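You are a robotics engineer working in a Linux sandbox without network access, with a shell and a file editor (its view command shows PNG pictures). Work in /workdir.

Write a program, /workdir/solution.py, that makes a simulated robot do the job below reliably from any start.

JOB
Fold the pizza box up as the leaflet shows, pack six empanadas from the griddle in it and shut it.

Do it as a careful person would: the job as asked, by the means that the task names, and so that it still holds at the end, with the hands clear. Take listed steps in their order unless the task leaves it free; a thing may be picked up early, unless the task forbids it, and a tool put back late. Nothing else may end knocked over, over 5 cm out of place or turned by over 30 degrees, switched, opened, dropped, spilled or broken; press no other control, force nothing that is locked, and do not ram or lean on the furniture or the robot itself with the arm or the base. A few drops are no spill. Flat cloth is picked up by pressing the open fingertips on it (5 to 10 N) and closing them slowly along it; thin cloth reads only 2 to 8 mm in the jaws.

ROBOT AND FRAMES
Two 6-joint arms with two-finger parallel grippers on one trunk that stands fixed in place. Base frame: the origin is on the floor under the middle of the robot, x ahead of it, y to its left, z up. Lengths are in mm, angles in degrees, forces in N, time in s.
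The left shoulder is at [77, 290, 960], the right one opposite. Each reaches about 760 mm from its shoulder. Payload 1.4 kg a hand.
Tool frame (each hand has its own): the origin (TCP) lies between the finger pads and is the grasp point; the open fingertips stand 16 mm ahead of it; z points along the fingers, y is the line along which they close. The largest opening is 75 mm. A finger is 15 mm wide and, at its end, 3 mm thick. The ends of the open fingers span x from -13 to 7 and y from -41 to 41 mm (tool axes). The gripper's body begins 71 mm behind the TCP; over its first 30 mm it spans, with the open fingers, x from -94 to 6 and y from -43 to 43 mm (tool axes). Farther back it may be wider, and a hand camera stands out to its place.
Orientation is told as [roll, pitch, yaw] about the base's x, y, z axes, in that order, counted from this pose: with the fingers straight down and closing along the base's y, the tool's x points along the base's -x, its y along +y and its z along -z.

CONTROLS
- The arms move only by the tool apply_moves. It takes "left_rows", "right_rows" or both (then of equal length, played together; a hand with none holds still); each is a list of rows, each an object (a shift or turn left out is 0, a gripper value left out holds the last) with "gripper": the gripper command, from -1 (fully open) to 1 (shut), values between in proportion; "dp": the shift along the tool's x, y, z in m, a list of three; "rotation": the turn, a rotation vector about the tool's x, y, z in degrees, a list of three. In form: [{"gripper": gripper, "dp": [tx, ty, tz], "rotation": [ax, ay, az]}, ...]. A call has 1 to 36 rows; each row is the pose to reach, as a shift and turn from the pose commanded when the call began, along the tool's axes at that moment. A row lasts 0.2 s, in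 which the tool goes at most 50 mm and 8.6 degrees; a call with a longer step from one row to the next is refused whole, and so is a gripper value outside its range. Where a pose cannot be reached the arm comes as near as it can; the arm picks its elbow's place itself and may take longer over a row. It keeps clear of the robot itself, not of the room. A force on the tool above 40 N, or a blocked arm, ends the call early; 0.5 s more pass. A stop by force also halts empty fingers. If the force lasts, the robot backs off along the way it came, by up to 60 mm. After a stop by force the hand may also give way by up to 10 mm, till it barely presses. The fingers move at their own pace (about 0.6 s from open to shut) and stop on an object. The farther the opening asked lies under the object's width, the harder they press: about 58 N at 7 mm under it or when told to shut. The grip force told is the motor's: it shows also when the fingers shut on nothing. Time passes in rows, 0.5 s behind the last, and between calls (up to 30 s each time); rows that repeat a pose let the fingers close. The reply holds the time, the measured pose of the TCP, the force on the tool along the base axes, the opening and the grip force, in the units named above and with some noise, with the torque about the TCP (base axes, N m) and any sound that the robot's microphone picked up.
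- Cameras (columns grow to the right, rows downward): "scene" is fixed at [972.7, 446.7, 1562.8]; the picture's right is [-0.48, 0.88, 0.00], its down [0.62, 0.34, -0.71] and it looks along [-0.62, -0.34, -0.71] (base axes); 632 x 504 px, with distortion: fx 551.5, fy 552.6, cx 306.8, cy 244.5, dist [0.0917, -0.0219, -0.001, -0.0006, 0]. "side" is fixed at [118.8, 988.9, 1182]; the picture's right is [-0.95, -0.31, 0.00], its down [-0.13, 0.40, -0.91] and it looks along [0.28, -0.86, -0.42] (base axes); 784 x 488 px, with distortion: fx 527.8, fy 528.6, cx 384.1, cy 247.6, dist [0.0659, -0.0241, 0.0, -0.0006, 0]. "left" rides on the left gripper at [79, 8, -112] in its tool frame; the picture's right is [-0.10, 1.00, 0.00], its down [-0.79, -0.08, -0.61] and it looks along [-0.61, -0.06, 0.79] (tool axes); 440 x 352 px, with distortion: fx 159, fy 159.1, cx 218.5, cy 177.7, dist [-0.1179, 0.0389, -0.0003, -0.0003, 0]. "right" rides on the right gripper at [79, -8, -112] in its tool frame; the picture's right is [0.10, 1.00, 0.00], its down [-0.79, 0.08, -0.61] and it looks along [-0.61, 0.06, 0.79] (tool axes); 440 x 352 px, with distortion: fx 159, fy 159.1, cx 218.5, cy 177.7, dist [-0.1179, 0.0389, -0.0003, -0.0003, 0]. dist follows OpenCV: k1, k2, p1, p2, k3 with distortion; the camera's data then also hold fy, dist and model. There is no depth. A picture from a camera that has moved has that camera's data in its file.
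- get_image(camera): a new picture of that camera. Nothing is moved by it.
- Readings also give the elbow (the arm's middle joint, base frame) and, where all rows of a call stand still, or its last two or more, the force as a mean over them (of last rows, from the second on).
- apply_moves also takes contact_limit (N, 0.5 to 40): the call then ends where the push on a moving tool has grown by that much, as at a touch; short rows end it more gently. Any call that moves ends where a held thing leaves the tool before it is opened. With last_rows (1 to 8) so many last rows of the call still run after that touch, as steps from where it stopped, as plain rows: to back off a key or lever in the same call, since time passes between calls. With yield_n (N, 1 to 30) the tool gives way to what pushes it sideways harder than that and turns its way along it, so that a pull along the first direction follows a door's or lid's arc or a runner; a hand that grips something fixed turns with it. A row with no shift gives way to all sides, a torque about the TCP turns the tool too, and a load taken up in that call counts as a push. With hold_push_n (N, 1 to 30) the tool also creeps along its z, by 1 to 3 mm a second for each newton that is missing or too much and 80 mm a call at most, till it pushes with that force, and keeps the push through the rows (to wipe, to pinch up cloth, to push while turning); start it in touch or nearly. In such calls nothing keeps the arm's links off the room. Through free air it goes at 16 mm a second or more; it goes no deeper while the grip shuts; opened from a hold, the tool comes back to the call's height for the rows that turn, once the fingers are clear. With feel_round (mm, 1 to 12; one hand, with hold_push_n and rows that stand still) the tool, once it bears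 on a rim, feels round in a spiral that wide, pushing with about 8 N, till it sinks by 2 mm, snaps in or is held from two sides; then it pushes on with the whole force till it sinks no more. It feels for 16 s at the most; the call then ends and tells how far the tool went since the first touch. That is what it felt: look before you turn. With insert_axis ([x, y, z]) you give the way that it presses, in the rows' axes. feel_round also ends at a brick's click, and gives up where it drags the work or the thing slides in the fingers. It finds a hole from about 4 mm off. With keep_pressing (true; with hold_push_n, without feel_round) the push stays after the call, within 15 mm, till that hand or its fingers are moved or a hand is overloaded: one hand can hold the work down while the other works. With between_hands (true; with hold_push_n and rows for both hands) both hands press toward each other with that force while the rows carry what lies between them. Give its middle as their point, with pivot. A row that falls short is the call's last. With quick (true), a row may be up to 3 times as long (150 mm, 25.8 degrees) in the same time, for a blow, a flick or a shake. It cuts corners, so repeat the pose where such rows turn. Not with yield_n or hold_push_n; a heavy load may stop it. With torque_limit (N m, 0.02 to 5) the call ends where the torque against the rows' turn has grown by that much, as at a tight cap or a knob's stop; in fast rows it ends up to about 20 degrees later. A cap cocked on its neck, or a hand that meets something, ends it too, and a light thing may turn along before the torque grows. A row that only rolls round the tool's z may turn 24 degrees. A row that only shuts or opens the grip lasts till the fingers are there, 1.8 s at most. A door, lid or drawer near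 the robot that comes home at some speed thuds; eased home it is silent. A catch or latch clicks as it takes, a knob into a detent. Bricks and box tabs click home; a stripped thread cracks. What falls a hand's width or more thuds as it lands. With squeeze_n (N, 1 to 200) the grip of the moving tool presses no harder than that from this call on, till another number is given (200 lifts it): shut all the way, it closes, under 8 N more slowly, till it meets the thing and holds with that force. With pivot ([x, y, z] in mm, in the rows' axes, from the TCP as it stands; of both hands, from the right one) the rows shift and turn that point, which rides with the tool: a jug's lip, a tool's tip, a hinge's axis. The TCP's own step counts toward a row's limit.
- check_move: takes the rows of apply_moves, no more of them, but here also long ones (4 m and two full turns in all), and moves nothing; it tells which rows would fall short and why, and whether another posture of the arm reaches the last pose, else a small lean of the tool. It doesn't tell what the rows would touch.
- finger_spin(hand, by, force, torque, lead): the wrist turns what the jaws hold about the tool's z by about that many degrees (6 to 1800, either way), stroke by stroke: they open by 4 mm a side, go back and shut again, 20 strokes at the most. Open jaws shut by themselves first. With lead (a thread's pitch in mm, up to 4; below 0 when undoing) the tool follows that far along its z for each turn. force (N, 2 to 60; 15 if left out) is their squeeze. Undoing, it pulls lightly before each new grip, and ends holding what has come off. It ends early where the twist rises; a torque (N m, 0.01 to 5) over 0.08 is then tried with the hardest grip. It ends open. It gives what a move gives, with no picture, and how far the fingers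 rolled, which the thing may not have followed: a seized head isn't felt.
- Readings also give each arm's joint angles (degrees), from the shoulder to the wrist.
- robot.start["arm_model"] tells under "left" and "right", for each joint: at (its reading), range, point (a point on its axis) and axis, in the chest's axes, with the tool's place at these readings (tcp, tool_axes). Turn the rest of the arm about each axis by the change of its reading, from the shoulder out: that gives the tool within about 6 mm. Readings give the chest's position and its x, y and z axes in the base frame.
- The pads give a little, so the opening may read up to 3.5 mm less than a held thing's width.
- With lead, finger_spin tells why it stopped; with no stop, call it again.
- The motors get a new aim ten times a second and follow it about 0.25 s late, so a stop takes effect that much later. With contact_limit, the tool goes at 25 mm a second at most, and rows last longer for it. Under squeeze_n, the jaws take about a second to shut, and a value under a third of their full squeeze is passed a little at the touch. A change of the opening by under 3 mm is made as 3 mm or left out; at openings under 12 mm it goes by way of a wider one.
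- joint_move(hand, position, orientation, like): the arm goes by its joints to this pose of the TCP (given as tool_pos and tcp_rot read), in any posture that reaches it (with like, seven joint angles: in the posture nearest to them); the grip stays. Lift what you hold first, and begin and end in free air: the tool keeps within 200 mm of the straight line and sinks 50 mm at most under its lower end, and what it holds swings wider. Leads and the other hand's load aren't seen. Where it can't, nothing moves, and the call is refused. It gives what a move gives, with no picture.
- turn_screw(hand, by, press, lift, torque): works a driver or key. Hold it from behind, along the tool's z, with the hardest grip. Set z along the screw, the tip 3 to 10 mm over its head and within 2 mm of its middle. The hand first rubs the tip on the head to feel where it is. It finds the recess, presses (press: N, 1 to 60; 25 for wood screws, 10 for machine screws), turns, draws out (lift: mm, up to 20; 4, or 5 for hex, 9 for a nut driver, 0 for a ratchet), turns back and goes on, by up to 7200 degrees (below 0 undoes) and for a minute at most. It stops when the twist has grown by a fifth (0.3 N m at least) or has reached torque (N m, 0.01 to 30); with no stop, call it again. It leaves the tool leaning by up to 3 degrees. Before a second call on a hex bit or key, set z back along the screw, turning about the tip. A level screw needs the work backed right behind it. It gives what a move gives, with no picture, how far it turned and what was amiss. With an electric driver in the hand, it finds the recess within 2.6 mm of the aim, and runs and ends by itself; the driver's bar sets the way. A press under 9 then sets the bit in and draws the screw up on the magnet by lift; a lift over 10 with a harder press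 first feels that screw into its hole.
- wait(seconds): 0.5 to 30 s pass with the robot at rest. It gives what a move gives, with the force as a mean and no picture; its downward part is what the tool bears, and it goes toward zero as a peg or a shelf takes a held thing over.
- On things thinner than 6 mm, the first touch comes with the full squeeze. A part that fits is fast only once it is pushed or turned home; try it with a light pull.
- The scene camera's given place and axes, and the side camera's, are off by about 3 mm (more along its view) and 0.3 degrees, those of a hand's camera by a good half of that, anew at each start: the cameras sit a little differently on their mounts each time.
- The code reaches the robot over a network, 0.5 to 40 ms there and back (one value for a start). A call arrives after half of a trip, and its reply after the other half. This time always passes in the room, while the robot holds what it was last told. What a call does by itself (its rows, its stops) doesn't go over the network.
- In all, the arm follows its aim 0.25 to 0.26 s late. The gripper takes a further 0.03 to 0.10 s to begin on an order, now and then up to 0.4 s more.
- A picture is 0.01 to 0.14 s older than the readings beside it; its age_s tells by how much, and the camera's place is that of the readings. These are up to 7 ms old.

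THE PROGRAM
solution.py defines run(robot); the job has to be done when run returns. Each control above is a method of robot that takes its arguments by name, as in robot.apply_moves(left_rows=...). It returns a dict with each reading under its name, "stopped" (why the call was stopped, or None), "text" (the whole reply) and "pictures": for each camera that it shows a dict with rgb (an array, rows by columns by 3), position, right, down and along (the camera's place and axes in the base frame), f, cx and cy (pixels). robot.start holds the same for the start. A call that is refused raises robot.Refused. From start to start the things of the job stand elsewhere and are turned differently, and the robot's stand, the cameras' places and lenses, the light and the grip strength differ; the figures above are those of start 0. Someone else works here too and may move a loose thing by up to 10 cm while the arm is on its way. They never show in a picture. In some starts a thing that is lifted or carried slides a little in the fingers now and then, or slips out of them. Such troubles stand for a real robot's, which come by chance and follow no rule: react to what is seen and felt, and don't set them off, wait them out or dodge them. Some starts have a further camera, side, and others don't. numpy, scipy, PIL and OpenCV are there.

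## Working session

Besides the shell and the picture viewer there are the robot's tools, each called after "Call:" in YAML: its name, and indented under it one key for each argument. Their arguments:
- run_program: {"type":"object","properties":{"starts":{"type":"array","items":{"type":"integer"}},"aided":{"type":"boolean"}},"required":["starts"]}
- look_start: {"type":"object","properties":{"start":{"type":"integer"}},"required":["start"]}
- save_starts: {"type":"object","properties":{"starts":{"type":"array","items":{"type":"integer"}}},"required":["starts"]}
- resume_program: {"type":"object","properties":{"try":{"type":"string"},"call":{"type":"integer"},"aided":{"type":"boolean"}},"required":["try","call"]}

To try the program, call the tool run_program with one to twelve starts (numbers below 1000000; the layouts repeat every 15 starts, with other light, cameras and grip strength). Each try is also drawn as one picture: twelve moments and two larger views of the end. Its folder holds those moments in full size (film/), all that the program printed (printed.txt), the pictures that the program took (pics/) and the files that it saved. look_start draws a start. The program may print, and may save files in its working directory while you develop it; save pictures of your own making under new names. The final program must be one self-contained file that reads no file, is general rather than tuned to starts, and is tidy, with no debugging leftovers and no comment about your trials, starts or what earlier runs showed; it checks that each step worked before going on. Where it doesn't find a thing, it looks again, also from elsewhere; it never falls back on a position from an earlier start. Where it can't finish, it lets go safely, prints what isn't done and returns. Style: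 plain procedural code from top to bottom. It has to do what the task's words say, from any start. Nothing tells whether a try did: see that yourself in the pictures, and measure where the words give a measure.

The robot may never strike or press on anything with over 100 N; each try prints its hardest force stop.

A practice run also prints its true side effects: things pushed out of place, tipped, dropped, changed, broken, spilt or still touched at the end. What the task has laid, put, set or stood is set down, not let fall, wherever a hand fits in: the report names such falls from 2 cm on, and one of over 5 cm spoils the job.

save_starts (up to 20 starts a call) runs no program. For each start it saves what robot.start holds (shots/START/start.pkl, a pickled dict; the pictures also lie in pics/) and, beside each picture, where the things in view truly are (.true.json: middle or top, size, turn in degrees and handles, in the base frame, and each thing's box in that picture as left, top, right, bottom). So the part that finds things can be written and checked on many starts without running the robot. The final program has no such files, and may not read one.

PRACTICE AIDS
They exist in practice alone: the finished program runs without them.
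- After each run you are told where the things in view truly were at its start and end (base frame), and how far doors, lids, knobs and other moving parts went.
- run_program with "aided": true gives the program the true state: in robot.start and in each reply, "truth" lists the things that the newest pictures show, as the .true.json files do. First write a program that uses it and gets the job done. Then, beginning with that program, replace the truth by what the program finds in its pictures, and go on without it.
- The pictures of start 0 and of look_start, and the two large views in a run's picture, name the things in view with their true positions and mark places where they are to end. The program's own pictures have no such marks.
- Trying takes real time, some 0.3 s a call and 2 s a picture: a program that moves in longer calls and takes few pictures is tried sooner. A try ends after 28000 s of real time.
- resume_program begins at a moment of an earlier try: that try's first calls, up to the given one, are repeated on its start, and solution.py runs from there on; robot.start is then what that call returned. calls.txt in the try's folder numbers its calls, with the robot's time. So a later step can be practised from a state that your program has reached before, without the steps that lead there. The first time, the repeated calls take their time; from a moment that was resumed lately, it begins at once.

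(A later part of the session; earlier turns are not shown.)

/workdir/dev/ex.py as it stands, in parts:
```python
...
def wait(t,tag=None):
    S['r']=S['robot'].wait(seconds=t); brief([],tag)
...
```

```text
truly, at the start (base frame, mm): pizza box middle [331.0, 161.0, 741.0], turned 59.0 degrees; empanada middle [583.0, -19.0, 757.0], turned 69.0 degrees; pizza box inside top [330.0, 162.0, 743.0], turned 59.0 degrees; empanada middle [551.0, -117.0, 757.0], turned 76.0 degrees; empanada middle [625.0, -141.0, 757.0], turned 67.0 degrees; empanada middle [657.0, -44.0, 757.0], turned 78.0 degrees; empanada middle [689.0, 54.0, 757.0], turned 70.0 degrees; empanada middle [615.0, 78.0, 757.0], turned 77.0 degrees; pizza box left side middle [265.0, 52.0, 741.0], turned to 0.0 degrees (shut 90.0, open 0.0); pizza box back wall middle [223.0, 227.0, 741.0], turned to -0.0 degrees (shut 90.0, open 0.0); pizza box front wall middle [440.0, 95.0, 741.0], turned to -0.0 degrees (shut 90.0, open 0.0); pizza box left back ear middle [157.0, 119.0, 741.0], turned to 0.0 degrees (shut 90.0, open 0.0); pizza box right side middle [398.0, 269.0, 741.0], turned to 0.0 degrees (shut 90.0, open 0.0); pizza box left front ear middle [374.0, -14.0, 741.0], turned to -0.0 degrees (shut 90.0, open 0.0); pizza box wall top middle [465.0, 79.0, 741.0], turned to -0.0 degrees (shut 90.0, open 0.0); pizza box inner wall middle [489.0, 65.0, 741.0], turned to -0.0 degrees (shut 90.0, open 0.0)
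truly, at the end (base frame, mm): pizza box middle [331.0, 161.0, 741.0], turned 59.0 degrees; empanada middle [583.0, -19.0, 757.0], turned 69.0 degrees; pizza box inside top [330.0, 162.0, 743.0], turned 59.0 degrees; empanada middle [551.0, -117.0, 757.0], turned 76.0 degrees; empanada middle [625.0, -141.0, 757.0], turned 67.0 degrees; empanada middle [657.0, -44.0, 757.0], turned 78.0 degrees; empanada middle [689.0, 54.0, 757.0], turned 70.0 degrees; empanada middle [615.0, 78.0, 757.0], turned 77.0 degrees; pizza box back wall middle [223.0, 227.0, 741.0], turned to -0.0 degrees (shut 90.0, open 0.0); pizza box lid middle [119.0, 291.0, 741.0], turned to -0.0 degrees (shut 90.0, open 0.0); pizza box left back ear middle [157.0, 119.0, 741.0], turned to 0.0 degrees (shut 90.0, open 0.0); pizza box right back ear middle [290.0, 335.0, 741.0], turned to 0.0 degrees (shut 90.0, open 0.0); pizza box left lid wing middle [55.0, 193.0, 741.0], turned to 0.0 degrees (shut 90.0, open 0.0); pizza box right lid wing middle [177.0, 393.0, 741.0], turned to 0.0 degrees (shut 90.0, open 0.0); pizza box left side middle [265.0, 52.0, 741.0], turned to 0.0 degrees (shut 90.0, open 0.0); pizza box right side middle [398.0, 269.0, 741.0], turned to 0.0 degrees (shut 90.0, open 0.0)
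truly, parts that move: pizza box left side turns from 90 (shut) to 0 (open) degrees: 0 at the start, 0 to 0 on the way, 0 at the end; pizza box back wall turns from 90 (shut) to 0 (open) degrees: -0 at the start, -0 to -0 on the way, -0 at the end; pizza box front wall turns from 90 (shut) to 0 (open) degrees: -0 at the start, -0 to -0 on the way, -0 at the end; pizza box left back ear turns from 90 (shut) to 0 (open) degrees: 0 at the start, 0 to 0 on the way, 0 at the end; pizza box right side turns from 90 (shut) to 0 (open) degrees: 0 at the start, 0 to 0 on the way, 0 at the end; pizza box left front ear turns from 90 (shut) to 0 (open) degrees: -0 at the start, -0 to -0 on the way, -0 at the end; pizza box wall top turns from 90 (shut) to 0 (open) degrees: -0 at the start, -0 to -0 on the way, -0 at the end; pizza box inner wall turns from 90 (shut) to 0 (open) degrees: -0 at the start, -0 to -0 on the way, -0 at the end
FAILED a move fell short

start 24: the program ran to its end; ended at 1246 s after 680 calls; force stops 1, the hardest at 40 N; side effects: none; picture: runs/112_start24/film.png
truly, at the start (base frame, mm): pizza box middle [411.0, 106.0, 741.0], turned -20.0 degrees; empanada middle [531.0, -257.0, 757.0], turned 174.0 degrees; pizza box inside top [412.0, 108.0, 743.0], turned -20.0 degrees; empanada middle [634.0, -263.0, 757.0], turned -179.0 degrees; empanada middle [428.0, -252.0, 757.0], turned -178.0 degrees; empanada middle [432.0, -174.0, 757.0], turned 175.0 degrees; empanada middle [535.0, -180.0, 757.0], turned -177.0 degrees; empanada middle [638.0, -185.0, 757.0], turned 172.0 degrees; pizza box left front ear middle [248.0, 31.0, 741.0], turned to -0.0 degrees (shut 90.0, open 0.0); pizza box left side middle [292.0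, 151.0, 741.0], turned to 0.0 degrees (shut 90.0, open 0.0); pizza box front wall middle [367.0, -13.0, 741.0], turned to -0.0 degrees (shut 90.0, open 0.0); pizza box wall top middle [357.0, -40.0, 741.0], turned to -0.0 degrees (shut 90.0, open 0.0); pizza box inner wall middle [347.0, -67.0, 741.0], turned to 0.0 degrees (shut 90.0, open 0.0); pizza box left back ear middle [336.0, 269.0, 741.0], turned to 0.0 degrees (shut 90.0, open 0.0); pizza box right front ear middle [486.0, -57.0, 741.0], turned to -0.0 degrees (shut 90.0, open 0.0); pizza box back wall middle [455.0, 226.0, 741.0], turned to -0.0 degrees (shut 90.0, open 0.0)
truly, at the end (base frame, mm): pizza box middle [390.0, 60.0, 741.0], turned 4.0 degrees; empanada middle [349.0, 8.0, 756.0], turned -174.0 degrees; pizza box inside top [390.0, 62.0, 743.0], turned 4.0 degrees; empanada middle [347.0, 58.0, 756.0], turned -174.0 degrees; empanada middle [342.0, 112.0, 756.0], turned -177.0 degrees; empanada middle [436.0, 17.0, 756.0], turned -175.0 degrees; empanada middle [435.0, 67.0, 756.0], turned -174.0 degrees; empanada middle [432.0, 120.0, 756.0], turned -176.0 degrees; pizza box wall top middle [396.0, -38.0, 793.0], turned to 87.1 degrees (shut 90.0, open 0.0); pizza box front wall middle [396.0, -41.0, 767.0], turned to 89.4 degrees (shut 90.0, open 0.0); pizza box inner wall middle [396.0, -34.0, 768.0], turned to 92.0 degrees (shut 90.0, open 0.0); pizza box lid flap middle [396.0, -30.0, 765.0], turned to 88.0 degrees (shut 90.0, open 0.0); pizza box right front ear middle [469.0, -33.0, 767.0], turned to 89.6 degrees (shut 90.0, open 0.0); griddle middle [533.0, -217.0, 745.0], turned 87.0 degrees; pizza box lid middle [390.0, 66.0, 789.0], turned to 92.1 degrees (shut 90.0, open 0.0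); pizza box left lid wing middle [293.0, 57.0, 769.0], turned to 91.1 degrees (shut 90.0, open 0.0)
truly, parts that move: pizza box left front ear turns from 90 (shut) to 0 (open) degrees: -0 at the start, -3.4 to 154.8 on the way, 89.6 at the end; pizza box left side turns from 90 (shut) to 0 (open) degrees: 0 at the start, 0 to 137.1 on the way, 89.4 at the end; pizza box front wall turns from 90 (shut) to 0 (open) degrees: -0 at the start, -0.1 to 90.5 on the way, 89.4 at the end; pizza box wall top turns from 90 (shut) to 0 (open) degrees: -0 at the start, -0 to 87.3 on the way, 87.1 at the end; pizza box inner wall turns from 90 (shut) to 0 (open) degrees: 0 at the start, 0 to 112.3 on the way, 92 at the end; pizza box left back ear turns from 90 (shut) to 0 (open) degrees: 0 at the start, -3.4 to 168 on the way, 89.6 at the end; pizza box right front ear turns from 90 (shut) to 0 (open) degrees: -0 at the start, -2.1 to 154.8 on the way, 89.6 at the end; pizza box back wall turns from 90 (shut) to 0 (open) degrees: -0 at the start, -2.9 to 90.5 on the way, 89.8 at the end

start 28: the program ran to its end; ended at 1224 s after 655 calls; force stops 0; side effects: none; picture: runs/112_start28/film.png
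truly, at the start (base frame, mm): pizza box middle [534.0, 131.0, 741.0], turned 20.0 degrees; empanada middle [402.0, -288.0, 757.0], turned -3.0 degrees; pizza box inside top [533.0, 133.0, 743.0], turned 20.0 degrees; empanada middle [505.0, -285.0, 757.0], turned 7.0 degrees; empanada middle [503.0, -207.0, 757.0], turned -2.0 degrees; empanada middle [606.0, -205.0, 757.0], turned 6.0 degrees; empanada middle [608.0, -283.0, 757.0], turned -1.0 degrees; empanada middle [400.0, -210.0, 757.0], turned 6.0 degrees; pizza box left side middle [414.0, 87.0, 741.0], turned to 0.0 degrees (shut 90.0, open 0.0); griddle middle [504.0, -248.0, 745.0], turned -88.0 degrees; pizza box left back ear middle [370.0, 205.0, 741.0], turned to 0.0 degrees (shut 90.0, open 0.0); pizza box left front ear middle [459.0, -33.0, 741.0], turned to -0.0 degrees (shut 90.0, open 0.0); pizza box left lid wing middle [336.0, 327.0, 741.0], turned to 0.0 degrees (shut 90.0, open 0.0); pizza box back wall middle [489.0, 250.0, 741.0], turned to -0.0 degrees (shut 90.0, open 0.0); sponge middle [360.0, -640.0, 836.0], turned 0.0 degrees; pizza box front wall middle [578.0, 12.0, 741.0], turned to -0.0 degrees (shut 90.0, open 0.0)
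truly, at the end (base frame, mm): pizza box middle [385.0, 58.0, 741.0], turned 3.0 degrees; empanada middle [341.0, 6.0, 756.0], turned 5.0 degrees; pizza box inside top [385.0, 60.0, 743.0], turned 3.0 degrees; empanada middle [338.0, 55.0, 756.0], turned 7.0 degrees; empanada middle [338.0, 108.0, 756.0], turned 4.0 degrees; empanada middle [430.0, 12.0, 756.0], turned 6.0 degrees; empanada middle [429.0, 63.0, 756.0], turned 5.0 degrees; empanada middle [423.0, 115.0, 756.0], turned 5.0 degrees; pizza box wall top middle [390.0, -40.0, 793.0], turned to 83.4 degrees (shut 90.0, open 0.0); pizza box front wall middle [390.0, -43.0, 767.0], turned to 89.5 degrees (shut 90.0, open 0.0); pizza box inner wall middle [390.0, -36.0, 768.0], turned to 95.7 degrees (shut 90.0, open 0.0); pizza box lid flap middle [390.0, -33.0, 765.0], turned to 87.8 degrees (shut 90.0, open 0.0); pizza box right front ear middle [462.0, -36.0, 767.0], turned to 89.6 degrees (shut 90.0, open 0.0); griddle middle [504.0, -248.0, 745.0], turned -88.0 degrees; pizza box lid middle [385.0, 64.0, 789.0], turned to 92.3 degrees (shut 90.0, open 0.0); pizza box left lid wing middle [289.0, 56.0, 769.0], turned to 93.2 degrees (shut 90.0, open 0.0)
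truly, parts that move: pizza box left side turns from 90 (shut) to 0 (open) degrees: 0 at the start, 0 to 137.6 on the way, 89.4 at the end; pizza box left back ear turns from 90 (shut) to 0 (open) degrees: 0 at the start, -4.6 to 167.2 on the way, 89.6 at the end; pizza box left front ear turns from 90 (shut) to 0 (open) degrees: -0 at the start, -4.5 to 154.1 on the way, 89.6 at the end; pizza box left lid wing turns from 90 (shut) to 0 (open) degrees: 0 at the start, 0 to 159.4 on the way, 93.2 at the end; pizza box back wall turns from 90 (shut) to 0 (open) degrees: -0 at the start, -2.9 to 90.6 on the way, 89.6 at the end; pizza box front wall turns from 90 (shut) to 0 (open) degrees: -0 at the start, -0 to 90.5 on the way, 89.5 at the end; pizza box wall top turns from 90 (shut) to 0 (open) degrees: -0 at the start, -0 to 83.5 on the way, 83.4 at the end; pizza box inner wall turns from 90 (shut) to 0 (open) degrees: -0 at the start, -0 to 114 on the way, 95.7 at the end

start 15: the program ran to its end; ended at 1359 s after 738 calls; force stops 1, the hardest at 40 N; side effects: none; picture: runs/112_start15/film.png
truly, at the start (base frame, mm): pizza box middle [303.0, 180.0, 741.0], turned -2.0 degrees; empanada middle [557.0, -196.0, 757.0], turned -5.0 degrees; pizza box inside top [303.0, 182.0, 743.0], turned -2.0 degrees; empanada middle [454.0, -190.0, 757.0], turned 3.0 degrees; empanada middle [352.0, -185.0, 757.0], turned -8.0 degrees; empanada middle [356.0, -107.0, 757.0], turned 1.0 degrees; empanada middle [459.0, -112.0, 757.0], turned -6.0 degrees; empanada middle [562.0, -118.0, 757.0], turned 2.0 degrees; pizza box front wall middle [299.0, 53.0, 741.0], turned to -0.0 degrees (shut 90.0, open 0.0); pizza box wall top middle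 [298.0, 24.0, 741.0], turned to -0.0 degrees (shut 90.0, open 0.0); pizza box inner wall middle [297.0, -5.0, 741.0], turned to 0.0 degrees (shut 90.0, open 0.0); pizza box left front ear middle [172.0, 56.0, 741.0], turned to -0.0 degrees (shut 90.0, open 0.0); pizza box left side middle [176.0, 184.0, 741.0], turned to 0.0 degrees (shut 90.0, open 0.0); pizza box right front ear middle [426.0, 49.0, 741.0], turned to -0.0 degrees (shut 90.0, open 0.0); pizza box right side middle [430.0, 176.0, 741.0], turned to 0.0 degrees (shut 90.0, open 0.0); griddle middle [457.0, -153.0, 745.0], turned -93.0 degrees
truly, at the end (base frame, mm): pizza box middle [389.0, 58.0, 741.0], turned 3.0 degrees; empanada middle [346.0, 5.0, 756.0], turned 4.0 degrees; pizza box inside top [389.0, 60.0, 743.0], turned 3.0 degrees; empanada middle [347.0, 54.0, 756.0], turned 4.0 degrees; empanada middle [342.0, 106.0, 756.0], turned 5.0 degrees; empanada middle [438.0, 13.0, 756.0], turned 3.0 degrees; empanada middle [434.0, 63.0, 756.0], turned 4.0 degrees; empanada middle [430.0, 115.0, 756.0], turned 4.0 degrees; pizza box wall top middle [395.0, -40.0, 793.0], turned to 81.2 degrees (shut 90.0, open 0.0); griddle middle [457.0, -153.0, 745.0], turned -93.0 degrees; pizza box front wall middle [395.0, -43.0, 767.0], turned to 89.5 degrees (shut 90.0, open 0.0); pizza box inner wall middle [394.0, -36.0, 768.0], turned to 97.9 degrees (shut 90.0, open 0.0); pizza box lid flap middle [394.0, -32.0, 765.0], turned to 86.0 degrees (shut 90.0, open 0.0); pizza box right front ear middle [467.0, -36.0, 767.0], turned to 89.6 degrees (shut 90.0, open 0.0); pizza box lid middle [389.0, 65.0, 789.0], turned to 93.9 degrees (shut 90.0, open 0.0); pizza box left side middle [287.0, 53.0, 767.0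], turned to 89.5 degrees (shut 90.0, open 0.0)
truly, parts that move: pizza box front wall turns from 90 (shut) to 0 (open) degrees: -0 at the start, -0.1 to 90.5 on the way, 89.5 at the end; pizza box wall top turns from 90 (shut) to 0 (open) degrees: -0 at the start, -0.1 to 81.3 on the way, 81.2 at the end; pizza box inner wall turns from 90 (shut) to 0 (open) degrees: 0 at the start, 0 to 112.4 on the way, 97.9 at the end; pizza box left front ear turns from 90 (shut) to 0 (open) degrees: -0 at the start, -4.1 to 154.5 on the way, 89.6 at the end; pizza box left side turns from 90 (shut) to 0 (open) degrees: 0 at the start, 0 to 136.5 on the way, 89.5 at the end; pizza box right front ear turns from 90 (shut) to 0 (open) degrees: -0 at the start, -1.5 to 155.1 on the way, 89.6 at the end; pizza box right side turns from 90 (shut) to 0 (open) degrees: 0 at the start, 0 to 135.4 on the way, 89.8 at the end; pizza box back wall turns from 90 (shut) to 0 (open) degrees: -0 at the start, -2.9 to 90.6 on the way, 88.1 at the end

start 16: the program ran to its end; ended at 1358 s after 735 calls; force stops 0; side effects: none; picture: runs/112_start16/film.png
truly, at the start (base frame, mm): pizza box middle [460.0, 87.0, 741.0], turned 2.0 degrees; empanada middle [479.0, -252.0, 757.0], turned -151.0 degrees; pizza box inside top [460.0, 88.0, 743.0], turned 2.0 degrees; empanada middle [510.0, -324.0, 757.0], turned -160.0 degrees; empanada middle [384.0, -292.0, 757.0], turned -159.0 degrees; empanada middle [415.0, -364.0, 757.0], turned -152.0 degrees; empanada middle [574.0, -211.0, 757.0], turned -162.0 degrees; empanada middle [605.0, -283.0, 757.0], turned -153.0 degrees; pizza box left front ear middle [336.0, -44.0, 741.0], turned to -0.0 degrees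 (shut 90.0, open 0.0); pizza box left side middle [333.0, 83.0, 741.0], turned to 0.0 degrees (shut 90.0, open 0.0); pizza box front wall middle [463.0, -40.0, 741.0], turned to -0.0 degrees (shut 90.0, open 0.0); pizza box wall top middle [464.0, -69.0, 741.0], turned to -0.0 degrees (shut 90.0, open 0.0); pizza box inner wall middle [465.0, -98.0, 741.0], turned to 0.0 degrees (shut 90.0, open 0.0); griddle middle [494.0, -286.0, 745.0], turned 113.0 degrees; pizza box left back ear middle [329.0, 210.0, 741.0], turned to 0.0 degrees (shut 90.0, open 0.0); sponge middle [310.0, -640.0, 836.0], turned 0.0 degrees
truly, at the end (base frame, mm): pizza box middle [384.0, 57.0, 741.0], turned 3.0 degrees; empanada middle [346.0, 6.0, 756.0], turned -177.0 degrees; pizza box inside top [384.0, 59.0, 743.0], turned 3.0 degrees; empanada middle [343.0, 52.0, 756.0], turned -174.0 degrees; empanada middle [335.0, 107.0, 756.0], turned -177.0 degrees; empanada middle [431.0, 11.0, 756.0], turned -176.0 degrees; empanada middle [433.0, 64.0, 756.0], turned -176.0 degrees; empanada middle [422.0, 116.0, 756.0], turned -178.0 degrees; pizza box wall top middle [390.0, -41.0, 793.0], turned to 80.0 degrees (shut 90.0, open 0.0); pizza box front wall middle [390.0, -44.0, 767.0], turned to 89.5 degrees (shut 90.0, open 0.0); pizza box inner wall middle [389.0, -37.0, 769.0], turned to 99.1 degrees (shut 90.0, open 0.0); pizza box lid flap middle [389.0, -33.0, 765.0], turned to 86.9 degrees (shut 90.0, open 0.0); pizza box right front ear middle [462.0, -37.0, 767.0], turned to 89.6 degrees (shut 90.0, open 0.0); griddle middle [494.0, -286.0, 745.0], turned 113.0 degrees; pizza box lid middle [384.0, 63.0, 789.0], turned to 93.1 degrees (shut 90.0, open 0.0); pizza box left lid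 wing middle [288.0, 55.0, 769.0], turned to 93.8 degrees (shut 90.0, open 0.0)
truly, parts that move: pizza box left front ear turns from 90 (shut) to 0 (open) degrees: -0 at the start, -3.3 to 157.3 on the way, 89.6 at the end; pizza box left side turns from 90 (shut) to 0 (open) degrees: 0 at the start, 0 to 136.7 on the way, 89.5 at the end; pizza box front wall turns from 90 (shut) to 0 (open) degrees: -0 at the start, -0 to 90.6 on the way, 89.5 at the end; pizza box wall top turns from 90 (shut) to 0 (open) degrees: -0 at the start, -0 to 81.7 on the way, 80 at the end; pizza box inner wall turns from 90 (shut) to 0 (open) degrees: 0 at the start, 0 to 117 on the way, 99.1 at the end; pizza box left back ear turns from 90 (shut) to 0 (open) degrees: 0 at the start, -3.4 to 170 on the way, 89.7 at the end; pizza box back wall turns from 90 (shut) to 0 (open) degrees: -0 at the start, -3 to 90.6 on the way, 88.8 at the end; pizza box right side turns from 90 (shut) to 0 (open) degrees: 0 at the start, 0 to 136 on the way, 89.4 at the end

start 22: the program ran to its end; ended at 1436 s after 786 calls; force stops 0; side effects: none; picture: runs/112_start22/film.png
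truly, at the start (base frame, mm): pizza box middle [421.0, 233.0, 741.0], turned -3.0 degrees; empanada middle [461.0, -321.0, 757.0], turned 119.0 degrees; pizza box inside top [422.0, 235.0, 743.0], turned -3.0 degrees; empanada middle [375.0, -134.0, 757.0], turned 120.0 degrees; empanada middle [445.0, -101.0, 757.0], turned 113.0 degrees; empanada middle [532.0, -288.0, 757.0], turned 110.0 degrees; empanada middle [489.0, -195.0, 757.0], turned 121.0 degrees; empanada middle [418.0, -228.0, 757.0], turned 112.0 degrees; pizza box left front ear middle [287.0, 113.0, 741.0], turned to -0.0 degrees (shut 90.0, open 0.0); griddle middle [455.0, -211.0, 745.0], turned 25.0 degrees; pizza box wall top middle [412.0, 77.0, 741.0], turned to -0.0 degrees (shut 90.0, open 0.0); pizza box inner wall middle [410.0, 49.0, 741.0], turned to -0.0 degrees (shut 90.0, open 0.0); pizza box front wall middle [414.0, 106.0, 741.0], turned to -0.0 degrees (shut 90.0, open 0.0); pizza box left side middle [295.0, 241.0, 741.0], turned to 0.0 degrees (shut 90.0, open 0.0); sponge middle [310.0, -540.0, 836.0], turned 0.0 degrees; pizza box right front ear middle [541.0, 98.0, 741.0], turned to -0.0 degrees (shut 90.0, open 0.0)
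truly, at the end (base frame, mm): pizza box middle [386.0, 62.0, 741.0], turned 4.0 degrees; empanada middle [347.0, 10.0, 756.0], turned 5.0 degrees; pizza box inside top [385.0, 64.0, 743.0], turned 4.0 degrees; empanada middle [341.0, 59.0, 756.0], turned -177.0 degrees; empanada middle [341.0, 111.0, 756.0], turned 7.0 degrees; empanada middle [434.0, 17.0, 756.0], turned -176.0 degrees; empanada middle [427.0, 65.0, 756.0], turned -177.0 degrees; empanada middle [425.0, 117.0, 756.0], turned -177.0 degrees; pizza box wall top middle [392.0, -36.0, 793.0], turned to 90.0 degrees (shut 90.0, open 0.0); pizza box front wall middle [392.0, -39.0, 767.0], turned to 89.4 degrees (shut 90.0, open 0.0); pizza box inner wall middle [392.0, -32.0, 767.0], turned to 89.2 degrees (shut 90.0, open 0.0); griddle middle [455.0, -222.0, 745.0], turned 24.0 degrees; pizza box lid flap middle [392.0, -28.0, 765.0], turned to 86.5 degrees (shut 90.0, open 0.0); pizza box right front ear middle [464.0, -31.0, 767.0], turned to 89.6 degrees (shut 90.0, open 0.0); pizza box lid middle [385.0, 69.0, 789.0], turned to 93.5 degrees (shut 90.0, open 0.0); pizza box left lid wing middle [289.0, 60.0, 769.0], turned to 92.4 degrees (shut 90.0, open 0.0)
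truly, parts that move: pizza box left front ear turns from 90 (shut) to 0 (open) degrees: -0 at the start, -2.6 to 153.7 on the way, 89.6 at the end; pizza box wall top turns from 90 (shut) to 0 (open) degrees: -0 at the start, -0 to 90.1 on the way, 90 at the end; pizza box inner wall turns from 90 (shut) to 0 (open) degrees: -0 at the start, -0 to 113.1 on the way, 89.2 at the end; pizza box front wall turns from 90 (shut) to 0 (open) degrees: -0 at the start, -0 to 90.5 on the way, 89.4 at the end; pizza box left side turns from 90 (shut) to 0 (open) degrees: 0 at the start, 0 to 136.4 on the way, 89.5 at the end; pizza box right front ear turns from 90 (shut) to 0 (open) degrees: -0 at the start, -1.6 to 151 on the way, 89.6 at the end; pizza box back wall turns from 90 (shut) to 0 (open) degrees: -0 at the start, -3 to 90.5 on the way, 88.5 at the end; pizza box right side turns from 90 (shut) to 0 (open) degrees: 0 at the start, 0 to 135.6 on the way, 89.7 at the end
```

```bash
cd /workdir
for s in 5 6 8; do echo "#### $s"; ./lg 112_start$s 'MARK fold_lid_flaps' 'MARK pack' 150 | grep 'pack_one\|close_gently\|carry_to\|!!' | sed 's/^\([0-9]*\) //' | awk '/^== pack_one/{printf "\n%s: ",$0; next} /close_gently/{if(match($0,/w[0-9]+\/[0-9]+/)) printf "%s ", substr($0,RSTART,RLENGTH); next} {sub(/^[a-z_]*:[0-9]* /,""); printf "\n    %s",$0}' | grep -v '^ *$' | head -42| cut -c1-170; done
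```

```text
#### 5
== pack_one [-45. -48.] 62.0 : 
    r[-97,-271,7][-74,-214,7] F[0,0,-2] w61/0 w52/0 w43/1 w52/0 w42/2 w52/0 w40/4 
    r[-97,-265,70][-82,-227,70] F[4,3,4] w40/4 
    r[-42,-69,9][-42,-29,8] F[-3,-2,0] w40/4 
    r[-43,-75,106][-43,-23,106] F[-2,-2,1] w52/0 
== pack_one [-45.   2.] : 
    r[-58,-201,8][-29,-144,8] F[0,-1,-1] w64/0 w52/0 w42/4 w52/0 w41/4 
    r[-55,-192,71][-36,-156,71] F[0,0,2] w41/3 
    r[-42,-19,12][-42,22,12] F[-1,-2,-1] w41/4 
    r[-42,-27,105][-42,25,104] F[1,3,2] w52/0 box=(389,57,741,4,0)
== pack_one [-45.  52.] 62.0 : 
    r[-10,-318,9][21,-265,10] F[0,-1,-2] w62/0 w52/0 w43/0 w52/0 w40/4 w52/0 w40/4 
    r[-7,-310,70][13,-275,70] F[-2,-1,3] w40/3 
    r[-42,32,11][-42,72,12] F[2,3,-1] w40/3 
    r[-45,23,103][-45,76,103] F[11,19,7] w52/0 LBE=93
== pack_one [ 45. -48.] : 
    r[32,-254,10][55,-195,11] F[2,-1,-2] w63/0 w53/0 w43/0 w52/0 w43/0 w52/0 w41/3 
    r[34,-244,70][49,-206,70] F[-2,-2,2] w41/3 
    r[47,-69,12][47,-29,12] F[0,0,-1] w41/3 
    r[46,-76,104][46,-24,104] F[6,6,3] w52/0 
== pack_one [45.  2.] 62.0 : 
    r[87,-372,9][110,-315,9] F[-2,-1,-2] w62/0 w52/0 w45/0 w52/0 w38/27 w52/0 w42/0 w52/0 w40/0 w52/0 w40/0 w52/0 w37/4 
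    r[89,-362,72][103,-328,72] F[3,1,1] w37/3 
    r[49,-16,13][49,21,13] F[-4,-4,-2] w37/3 
    r[46,-25,105][46,27,105] F[5,6,3] w52/0 
== pack_one [45. 52.] : 
    r[116,-300,8][149,-246,9] F[-2,0,-3] w63/0 w53/0 w43/0 w52/0 w42/1 w52/0 w41/2 w52/0 w39/8 
    r[121,-292,73][141,-258,73] F[2,0,1] w39/7 
    r[49,30,15][49,69,15] F[-4,-4,-2] w39/7 
    r[49,23,108][48,75,108] F[-3,-2,-1] w52/0 
#### 6
== pack_one [-45. -48.] 62.0 : 
    r[-50,-288,11][-39,-226,11] F[1,0,-6] w63/0 w51/0 w44/0 w52/0 w42/1 w52/0 w40/4 
    r[-49,-280,71][-42,-240,70] F[-3,-2,4] w40/4 
    r[-43,-70,11][-43,-29,11] F[1,2,-2] w40/4 
    r[-44,-77,103][-44,-25,102] F[1,3,3] w52/0 
== pack_one [-45.   2.] : 
    r[-41,-212,10][-39,-149,10] F[1,1,-5] w63/0 w53/0 w43/0 w52/0 w43/0 w52/0 w41/2 w52/0 w41/4 
    r[-43,-205,71][-41,-164,71] F[3,3,2] w41/3 
    r[-43,-18,10][-43,22,10] F[-1,-1,-1] w41/3 
    r[-44,-25,105][-44,27,105] F[3,6,3] w52/0 box=(389,55,741,3,0)
== pack_one [-45.  52.] 62.0 : 
    r[57,-296,10][55,-234,10] F[0,-1,-2] w62/0 w52/0 w43/0 w52/0 w41/3 w52/0 w40/4 
    r[55,-285,68][54,-245,68] F[-2,0,4] w40/3 
    r[-42,32,10][-42,72,10] F[-2,-2,-1] w40/3 
    r[-42,24,104][-42,76,103] F[-3,-3,1] w52/0 LBE=89
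== pack_one [ 45. -48.] : 
    r[61,-219,10][69,-156,10] F[-2,-1,-2] w63/0 w54/0 w45/0 w52/0 w40/3 
    r[59,-211,68][65,-171,68] F[3,2,3] w40/4 
    r[47,-67,11][47,-27,11] F[-3,-3,-1] w40/4 
    r[47,-75,104][47,-23,104] F[1,1,2] w52/0 
== pack_one [45.  2.] 62.0 : 
    r[159,-304,12][167,-243,12] F[3,0,-1] w62/0 w53/0 w43/1 w52/0 w42/1 w52/0 w41/5 
    r[156,-295,68][161,-255,68] F[5,1,3] w41/3 
    r[47,-18,11][47,23,11] F[-3,-3,-1] w41/4 
    r[45,-24,104][45,28,104] F[3,3,2] w52/0 
== pack_one [45. 52.] : 
    r[163,-224,11][163,-163,11] F[-3,0,-1] w62/0 w53/0 w43/1 w52/0 w37/23 w52/0 w40/0 w52/0 w40/0 w52/0 w40/0 w52/0 w40/0 w52/0 w37/1 
    !! pack_one the jaws found no empanada
== pack_one [45. 52.] : 
    r[165,-220,11][164,-157,11] F[1,1,-2] w63/0 w53/1 w44/0 w52/0 w42/0 w52/0 w40/0 w52/0 w41/0 w52/0 w39/0 w52/0 w39/0 w52/0 w39/0 
    !! pack_one the jaws found no empanada
== pack_one [45. 52.] : 
    r[165,-220,11][164,-159,11] F[-2,-1,-1] w62/0 w53/0 w44/0 w52/0 w43/0 w52/0 w40/0 w52/0 w39/0 w52/0 w40/0 w52/0 w39/0 w52/0 w37/3 
    r[162,-209,67][161,-172,67] F[3,1,3] w37/3 
    r[45,33,12][45,70,12] F[6,8,-1] w37/4 
    r[46,26,103][46,78,103] F[-8,-10,-1] w52/0 
#### 8
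== pack_one [-45. -48.] 62.0 : 
    r[-53,-233,9][-54,-170,9] F[2,0,-2] w63/0 w51/0 w44/0 w52/0 w42/1 w52/0 w41/2 w52/0 w41/3 w52/0 w40/12 
    r[-53,-222,9][-54,-183,9] F[-13,-3,97] w39/8  row1 LEFT
    r[-56,-224,72][-57,-185,72] F[0,1,2] w39/8 
    r[-44,-68,10][-44,-29,10] F[0,0,-1] w39/9 
    r[-43,-75,105][-43,-23,105] F[0,1,2] w52/0 
== pack_one [-45.   2.] : 
    r[-61,-312,10][-53,-250,10] F[2,1,-4] w63/0 w53/0 w44/0 w52/0 w43/0 w52/0 w41/3 w52/0 w41/3 
    r[-62,-302,70][-57,-262,70] F[-2,0,5] w41/4 
    r[-44,-18,11][-44,23,11] F[0,0,-2] w41/3 
    r[-44,-24,103][-44,28,103] F[-1,-2,2] w52/0 box=(387,58,741,3,0)
== pack_one [-45.  52.] 62.0 : 
    r[46,-237,9][51,-176,9] F[-1,0,-2] w62/0 w52/0 w43/1 w52/0 w37/22 w52/0 w42/0 w52/0 w40/0 w52/0 w39/0 w52/0 w38/2 w52/0 w36/4 
    r[44,-227,70][48,-191,70] F[1,1,2] w36/4 
    r[-43,34,11][-43,70,11] F[-2,-3,-1] w36/4 
    r[-43,26,104][-43,78,103] F[-4,-6,0] w52/0 LBE=93
== pack_one [ 45. -48.] : 
    r[47,-315,10][44,-252,10] F[4,1,-3] w63/0 w53/1 w43/0 w52/0 w43/0 w52/0 w41/3 w52/0 w41/3 
    r[42,-305,71][41,-264,71] F[2,0,2] w41/4 
    r[46,-67,10][46,-26,10] F[0,-1,0] w41/3 
    r[46,-75,104][46,-23,104] F[1,1,2] w52/0 
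== pack_one [45.  2.] 62.0 : 
    r[154,-238,11][152,-176,12] F[-4,-1,-2] w62/0 w52/0 w43/1 w52/0 w43/0 w52/0 w40/4 
    r[148,-230,68][148,-190,68] F[3,1,2] w40/4 
    r[46,-17,11][46,23,11] F[0,-1,-1] w40/5 
    r[46,-24,103][46,28,103] F[5,5,3] w52/0 
== pack_one [45. 52.] : 
    r[149,-318,10][156,-256,10] F[4,0,-2] w63/0 w53/0 w44/0 w52/0 w43/0 w52/0 w40/4 
    r[147,-308,68][151,-268,68] F[3,0,3] w40/4 
    r[47,32,12][46,73,12] F[-1,-1,-1] w40/4 
    r[45,25,102][45,78,101] F[13,16,7] w52/0 
```

```bash
cd /workdir; grep -n -B7 -A3 'w38/27' runs/112_start5/log.txt | cut -c1-200; n=$(grep 'w38/27' runs/112_start5/log.txt | cut -d' ' -f1); awk -v n=$n '$1>=n-5 && $1<=n+5' runs/112_start5/calls.txt; cat dev/empx.py
```

```text
853-.624 look_closely/travel:1414 r[80,-371,78][106,-315,79] F[8,0,-1] w62/0 
854-.626 look_closely/travel:1414 r[85,-371,46][109,-314,46] F[2,-1,-3] w62/0 
855-628 pack/pack_one:1503 r[87,-372,9][110,-315,9] F[-2,-1,-2] w62/0 
856-629 pack_one/close_gently:1473 r[89,-367,9][108,-319,9] F[-2,0,-2] w52/0 
857-630 pack_one/close_gently:1473 r[90,-364,9][107,-323,9] F[-1,-1,-2] w45/0 
858-631 pack_one/close_gently:1474 
859-632 pack_one/close_gently:1473 r[89,-367,9][109,-320,9] F[-1,0,-2] w52/0 
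860:633 pack_one/close_gently:1473 r[91,-362,8][106,-326,8] F[-1,0,-2] w38/27 
861-634 pack_one/close_gently:1474 
862-635 pack_one/close_gently:1473 r[89,-368,9][109,-320,9] F[-1,0,-2] w52/0 
863-636 pack_one/close_gently:1473 r[91,-364,9][107,-324,9] F[0,0,-2] w42/0 
628 1143.2 s apply_moves
629 1144.3 s apply_moves
630 1145.4 s apply_moves
631 1146.4 s wait
632 1147.3 s apply_moves
633 1148.3 s apply_moves
634 1149.3 s wait
635 1150.0 s apply_moves
636 1151.3 s apply_moves
637 1152.3 s wait
638 1153.3 s apply_moves
from w import *
def truth_e(): return [t for t in D['T'] if t['name']=='empanada']
def g(w):
    call('apply_moves',right_rows=[dict(gripper=1-w/37.5)],squeeze_n=7.9); return '%.1f/%.1f'%(opening('right'),S['reply']['right_grasp_force'])
def close2():
    k=D['k']; w0=(52,62,55)[k%3]; out=[]
    for i in range(6):
        g(w0); a=g(41); dwell(.5); b='%.1f/%.1f'%(opening('right'),S['reply']['right_grasp_force']); out.append(b+('!' if S['reply']['stopped'] else ''))
    plog('RES grips',w0,'z%.0f'%tip_of('right')[2],*out)
    if S['reply']['right_grasp_force']<1.5: _close()
_close=main.close_gently; main.close_gently=close2
def collect():
    travel('left', at((0, 260, 150), ori(), 0))
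    calibrate('right', views_from_front()); park('left')
    es=sorted(empanadas_from(views_over_griddle(-200)),key=lambda e:e[1]); plog('RES seen',*['%.2f'%e[0] for e in es])
    es=sorted(sorted(es,key=lambda e:-e[0])[:6],key=lambda e:e[1])
    for D['k'],(e,slot) in enumerate(zip(es,SLOTS)):
        try:
            P,h,p=grip_for(e,33 if slot[0]>0 else 44); plog('RES pick',np.round(e[1:]),p,'room %.0f'%room(joints_for('right',at(P,ori(h,0,p)))[0]))
            if D['k']==5: slot=to_box(vec(420,max(-440,min(x[2] for x in es)-95),740))[:2]; slot=vec(slot[0],slot[1]) if p>-33 else SLOTS[5]
            main.pack_one(e,slot); main.snap('right'); wait=dwell(.5); b=D['truth']['box']
            U=[((np.array(t['centre'][:2])-b[:2])@rz(b[3])[:2,:2]-slot,t) for t in truth_e()]; d,t=min(U,key=lambda x:np.hypot(*x[0])); plog('RES put',np.round(d),round((t['yaw']-b[3]+90)%180-90),t['centre'][2])
        except Trouble as e: plog('!!',e); back_off()
    plog('RES left',empanadas_from(views_over_griddle(-200)))
    plog('RES box',[(round(e[0],2),np.round(place_in_box(e))) for e in empanadas_from([(view_of((0,0,-30),ori(0,0,0),75),S['x'][:2],110),(at((40,0,170),ori(0,0,-8),75),S['x'][:2],110)][1:])])
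```

```bash
cd /workdir; cat > dev/gr.py <<'E'
import re,glob,sys,collections,os
rows=collections.defaultdict(list)
for f in sorted(glob.glob('/workdir/runs/11[12]*/log.txt')):
    d=os.path.dirname(f); T={int(l.split()[0]):float(l.split()[1]) for l in open(d+'/calls.txt') if l[0].isdigit()}
    seq=[]
    for l in open(f):
        if l.startswith('== pack_one'): seq=[]
        m=re.match(r'(\d+) pack_one/close_gently:\d+ r.* w(\d+)/(\d+)',l)
        if m:
            n=int(m[1]); seq.append((int(m[2]),int(m[3]),round(T[n]-T[n-1],1)))
            if len(seq)%2==0: rows[(43.5, 42.3, 41.2, 40.3, 39.4, 38.4, 37.2)[len(seq)//2-1]].append((seq[-2],seq[-1]))
for k,v in rows.items():
    print(k,len(v),sorted(collections.Counter(b[0] for a,b in v).items()),'T',sorted(collections.Counter(b[2] for a,b in v).items()),'F',sorted(collections.Counter(b[1] for a,b in v).items()))
    print('   odd',[(a,b) for a,b in v if b[0]<k-1.9 or b[1]>6])
E
python3 dev/gr.py
```

```text
43.5 110 [(42, 1), (43, 48), (44, 38), (45, 23)] T [(0.9, 28), (1.0, 21), (1.1, 43), (1.2, 17), (1.3, 1)] F [(0, 97), (1, 12), (4, 1)]
   odd []
42.3 110 [(37, 2), (38, 1), (40, 3), (41, 15), (42, 36), (43, 48), (44, 5)] T [(0.9, 17), (1.0, 23), (1.1, 44), (1.2, 22), (1.3, 1), (1.4, 1), (1.5, 2)] F [(0, 54), (1, 28), (2, 6), (3, 7), (4, 6), (5, 4), (7, 1), (8, 1), (22, 1), (23, 1), (27, 1)]
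   odd [((52, 0, 0.7), (42, 8, 1.0)), ((52, 0, 0.9), (41, 7, 1.0)), ((52, 0, 1.0), (40, 3, 1.1)), ((52, 0, 0.9), (40, 4, 1.1)), ((52, 0, 0.9), (38, 27, 1.0)), ((52, 0, 0.8), (40, 3, 1.1)), ((52, 0, 1.0), (37, 23, 0.9)), ((52, 0, 0.8), (37, 22, 0.9))]
41.2 95 [(40, 45), (41, 45), (42, 3), (43, 2)] T [(1.1, 37), (1.2, 22), (1.3, 8), (1.4, 11), (1.5, 10), (1.6, 4), (1.8, 1), (1.9, 2)] F [(0, 7), (2, 9), (3, 34), (4, 32), (5, 11), (8, 1), (10, 1)]
   odd [((52, 0, 1.0), (42, 8, 1.3)), ((52, 0, 0.7), (41, 10, 1.2))]
40.3 21 [(39, 2), (40, 10), (41, 9)] T [(1.1, 5), (1.2, 6), (1.3, 5), (1.5, 2), (1.6, 2), (1.7, 1)] F [(0, 5), (3, 8), (4, 5), (5, 1), (8, 1), (10, 1)]
   odd [((52, 0, 0.9), (40, 10, 1.2)), ((52, 0, 0.9), (39, 8, 1.6))]
39.4 7 [(39, 3), (40, 4)] T [(1.1, 1), (1.2, 1), (1.3, 4), (1.6, 1)] F [(0, 5), (8, 1), (12, 1)]
   odd [((52, 0, 0.9), (39, 8, 1.6)), ((52, 0, 0.9), (40, 12, 1.2))]
38.4 5 [(37, 1), (38, 1), (39, 2), (40, 1)] T [(1.3, 1), (1.5, 1), (1.6, 2), (1.7, 1)] F [(0, 3), (2, 1), (4, 1)]
   odd []
37.2 4 [(36, 1), (37, 2), (39, 1)] T [(1.4, 1), (1.5, 1), (1.6, 1), (1.7, 1)] F [(0, 1), (1, 1), (3, 1), (4, 1)]
   odd []
```

```bash
cd /workdir; cat > dev/gx.py <<'E'
import time,numpy as np
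def run(robot):
    f=open('log.txt','w',buffering=1)
    def g(w,**k):
        return robot.apply_moves(right_rows=[dict(gripper=1-w/37.5,**k)],squeeze_n=7.9)
    r=robot.check_move(right_rows=[dict(dp=[0,0,0.001])]); print(list(r.keys()),r.get('text')[:300],file=f)
    has='right_gripper_width' in r
    for w0,ask in ((52,42.3),(52,41),(52,43.5),(62,42.3),(70,42.3)):
        for i in range(5):
            g(w0); r=robot.wait(seconds=.5); t0=r['clock']; out=['%.1f'%r['right_gripper_width']]
            r=g(ask,dp=[0,0,.001*(-1)**i]); out.append('%.2f:%.1f'%(r['clock']-t0,r['right_gripper_width']))
            for k in range(14 if has else 6):
                time.sleep(.07)
                r=robot.check_move(right_rows=[dict(dp=[0,0,0.001])]) if has else robot.get_image(camera='right')
                out.append('%.2f:%.1f'%(r['clock']-t0,r['right_gripper_width']))
            print(w0,ask,*out,file=f)
E
cp solution.py /tmp/solution_dev.py; cat > solution.py <<'E'
import sys; sys.path.insert(0,'/workdir/dev')
from gx import run
E
```

```text
(no output)
```

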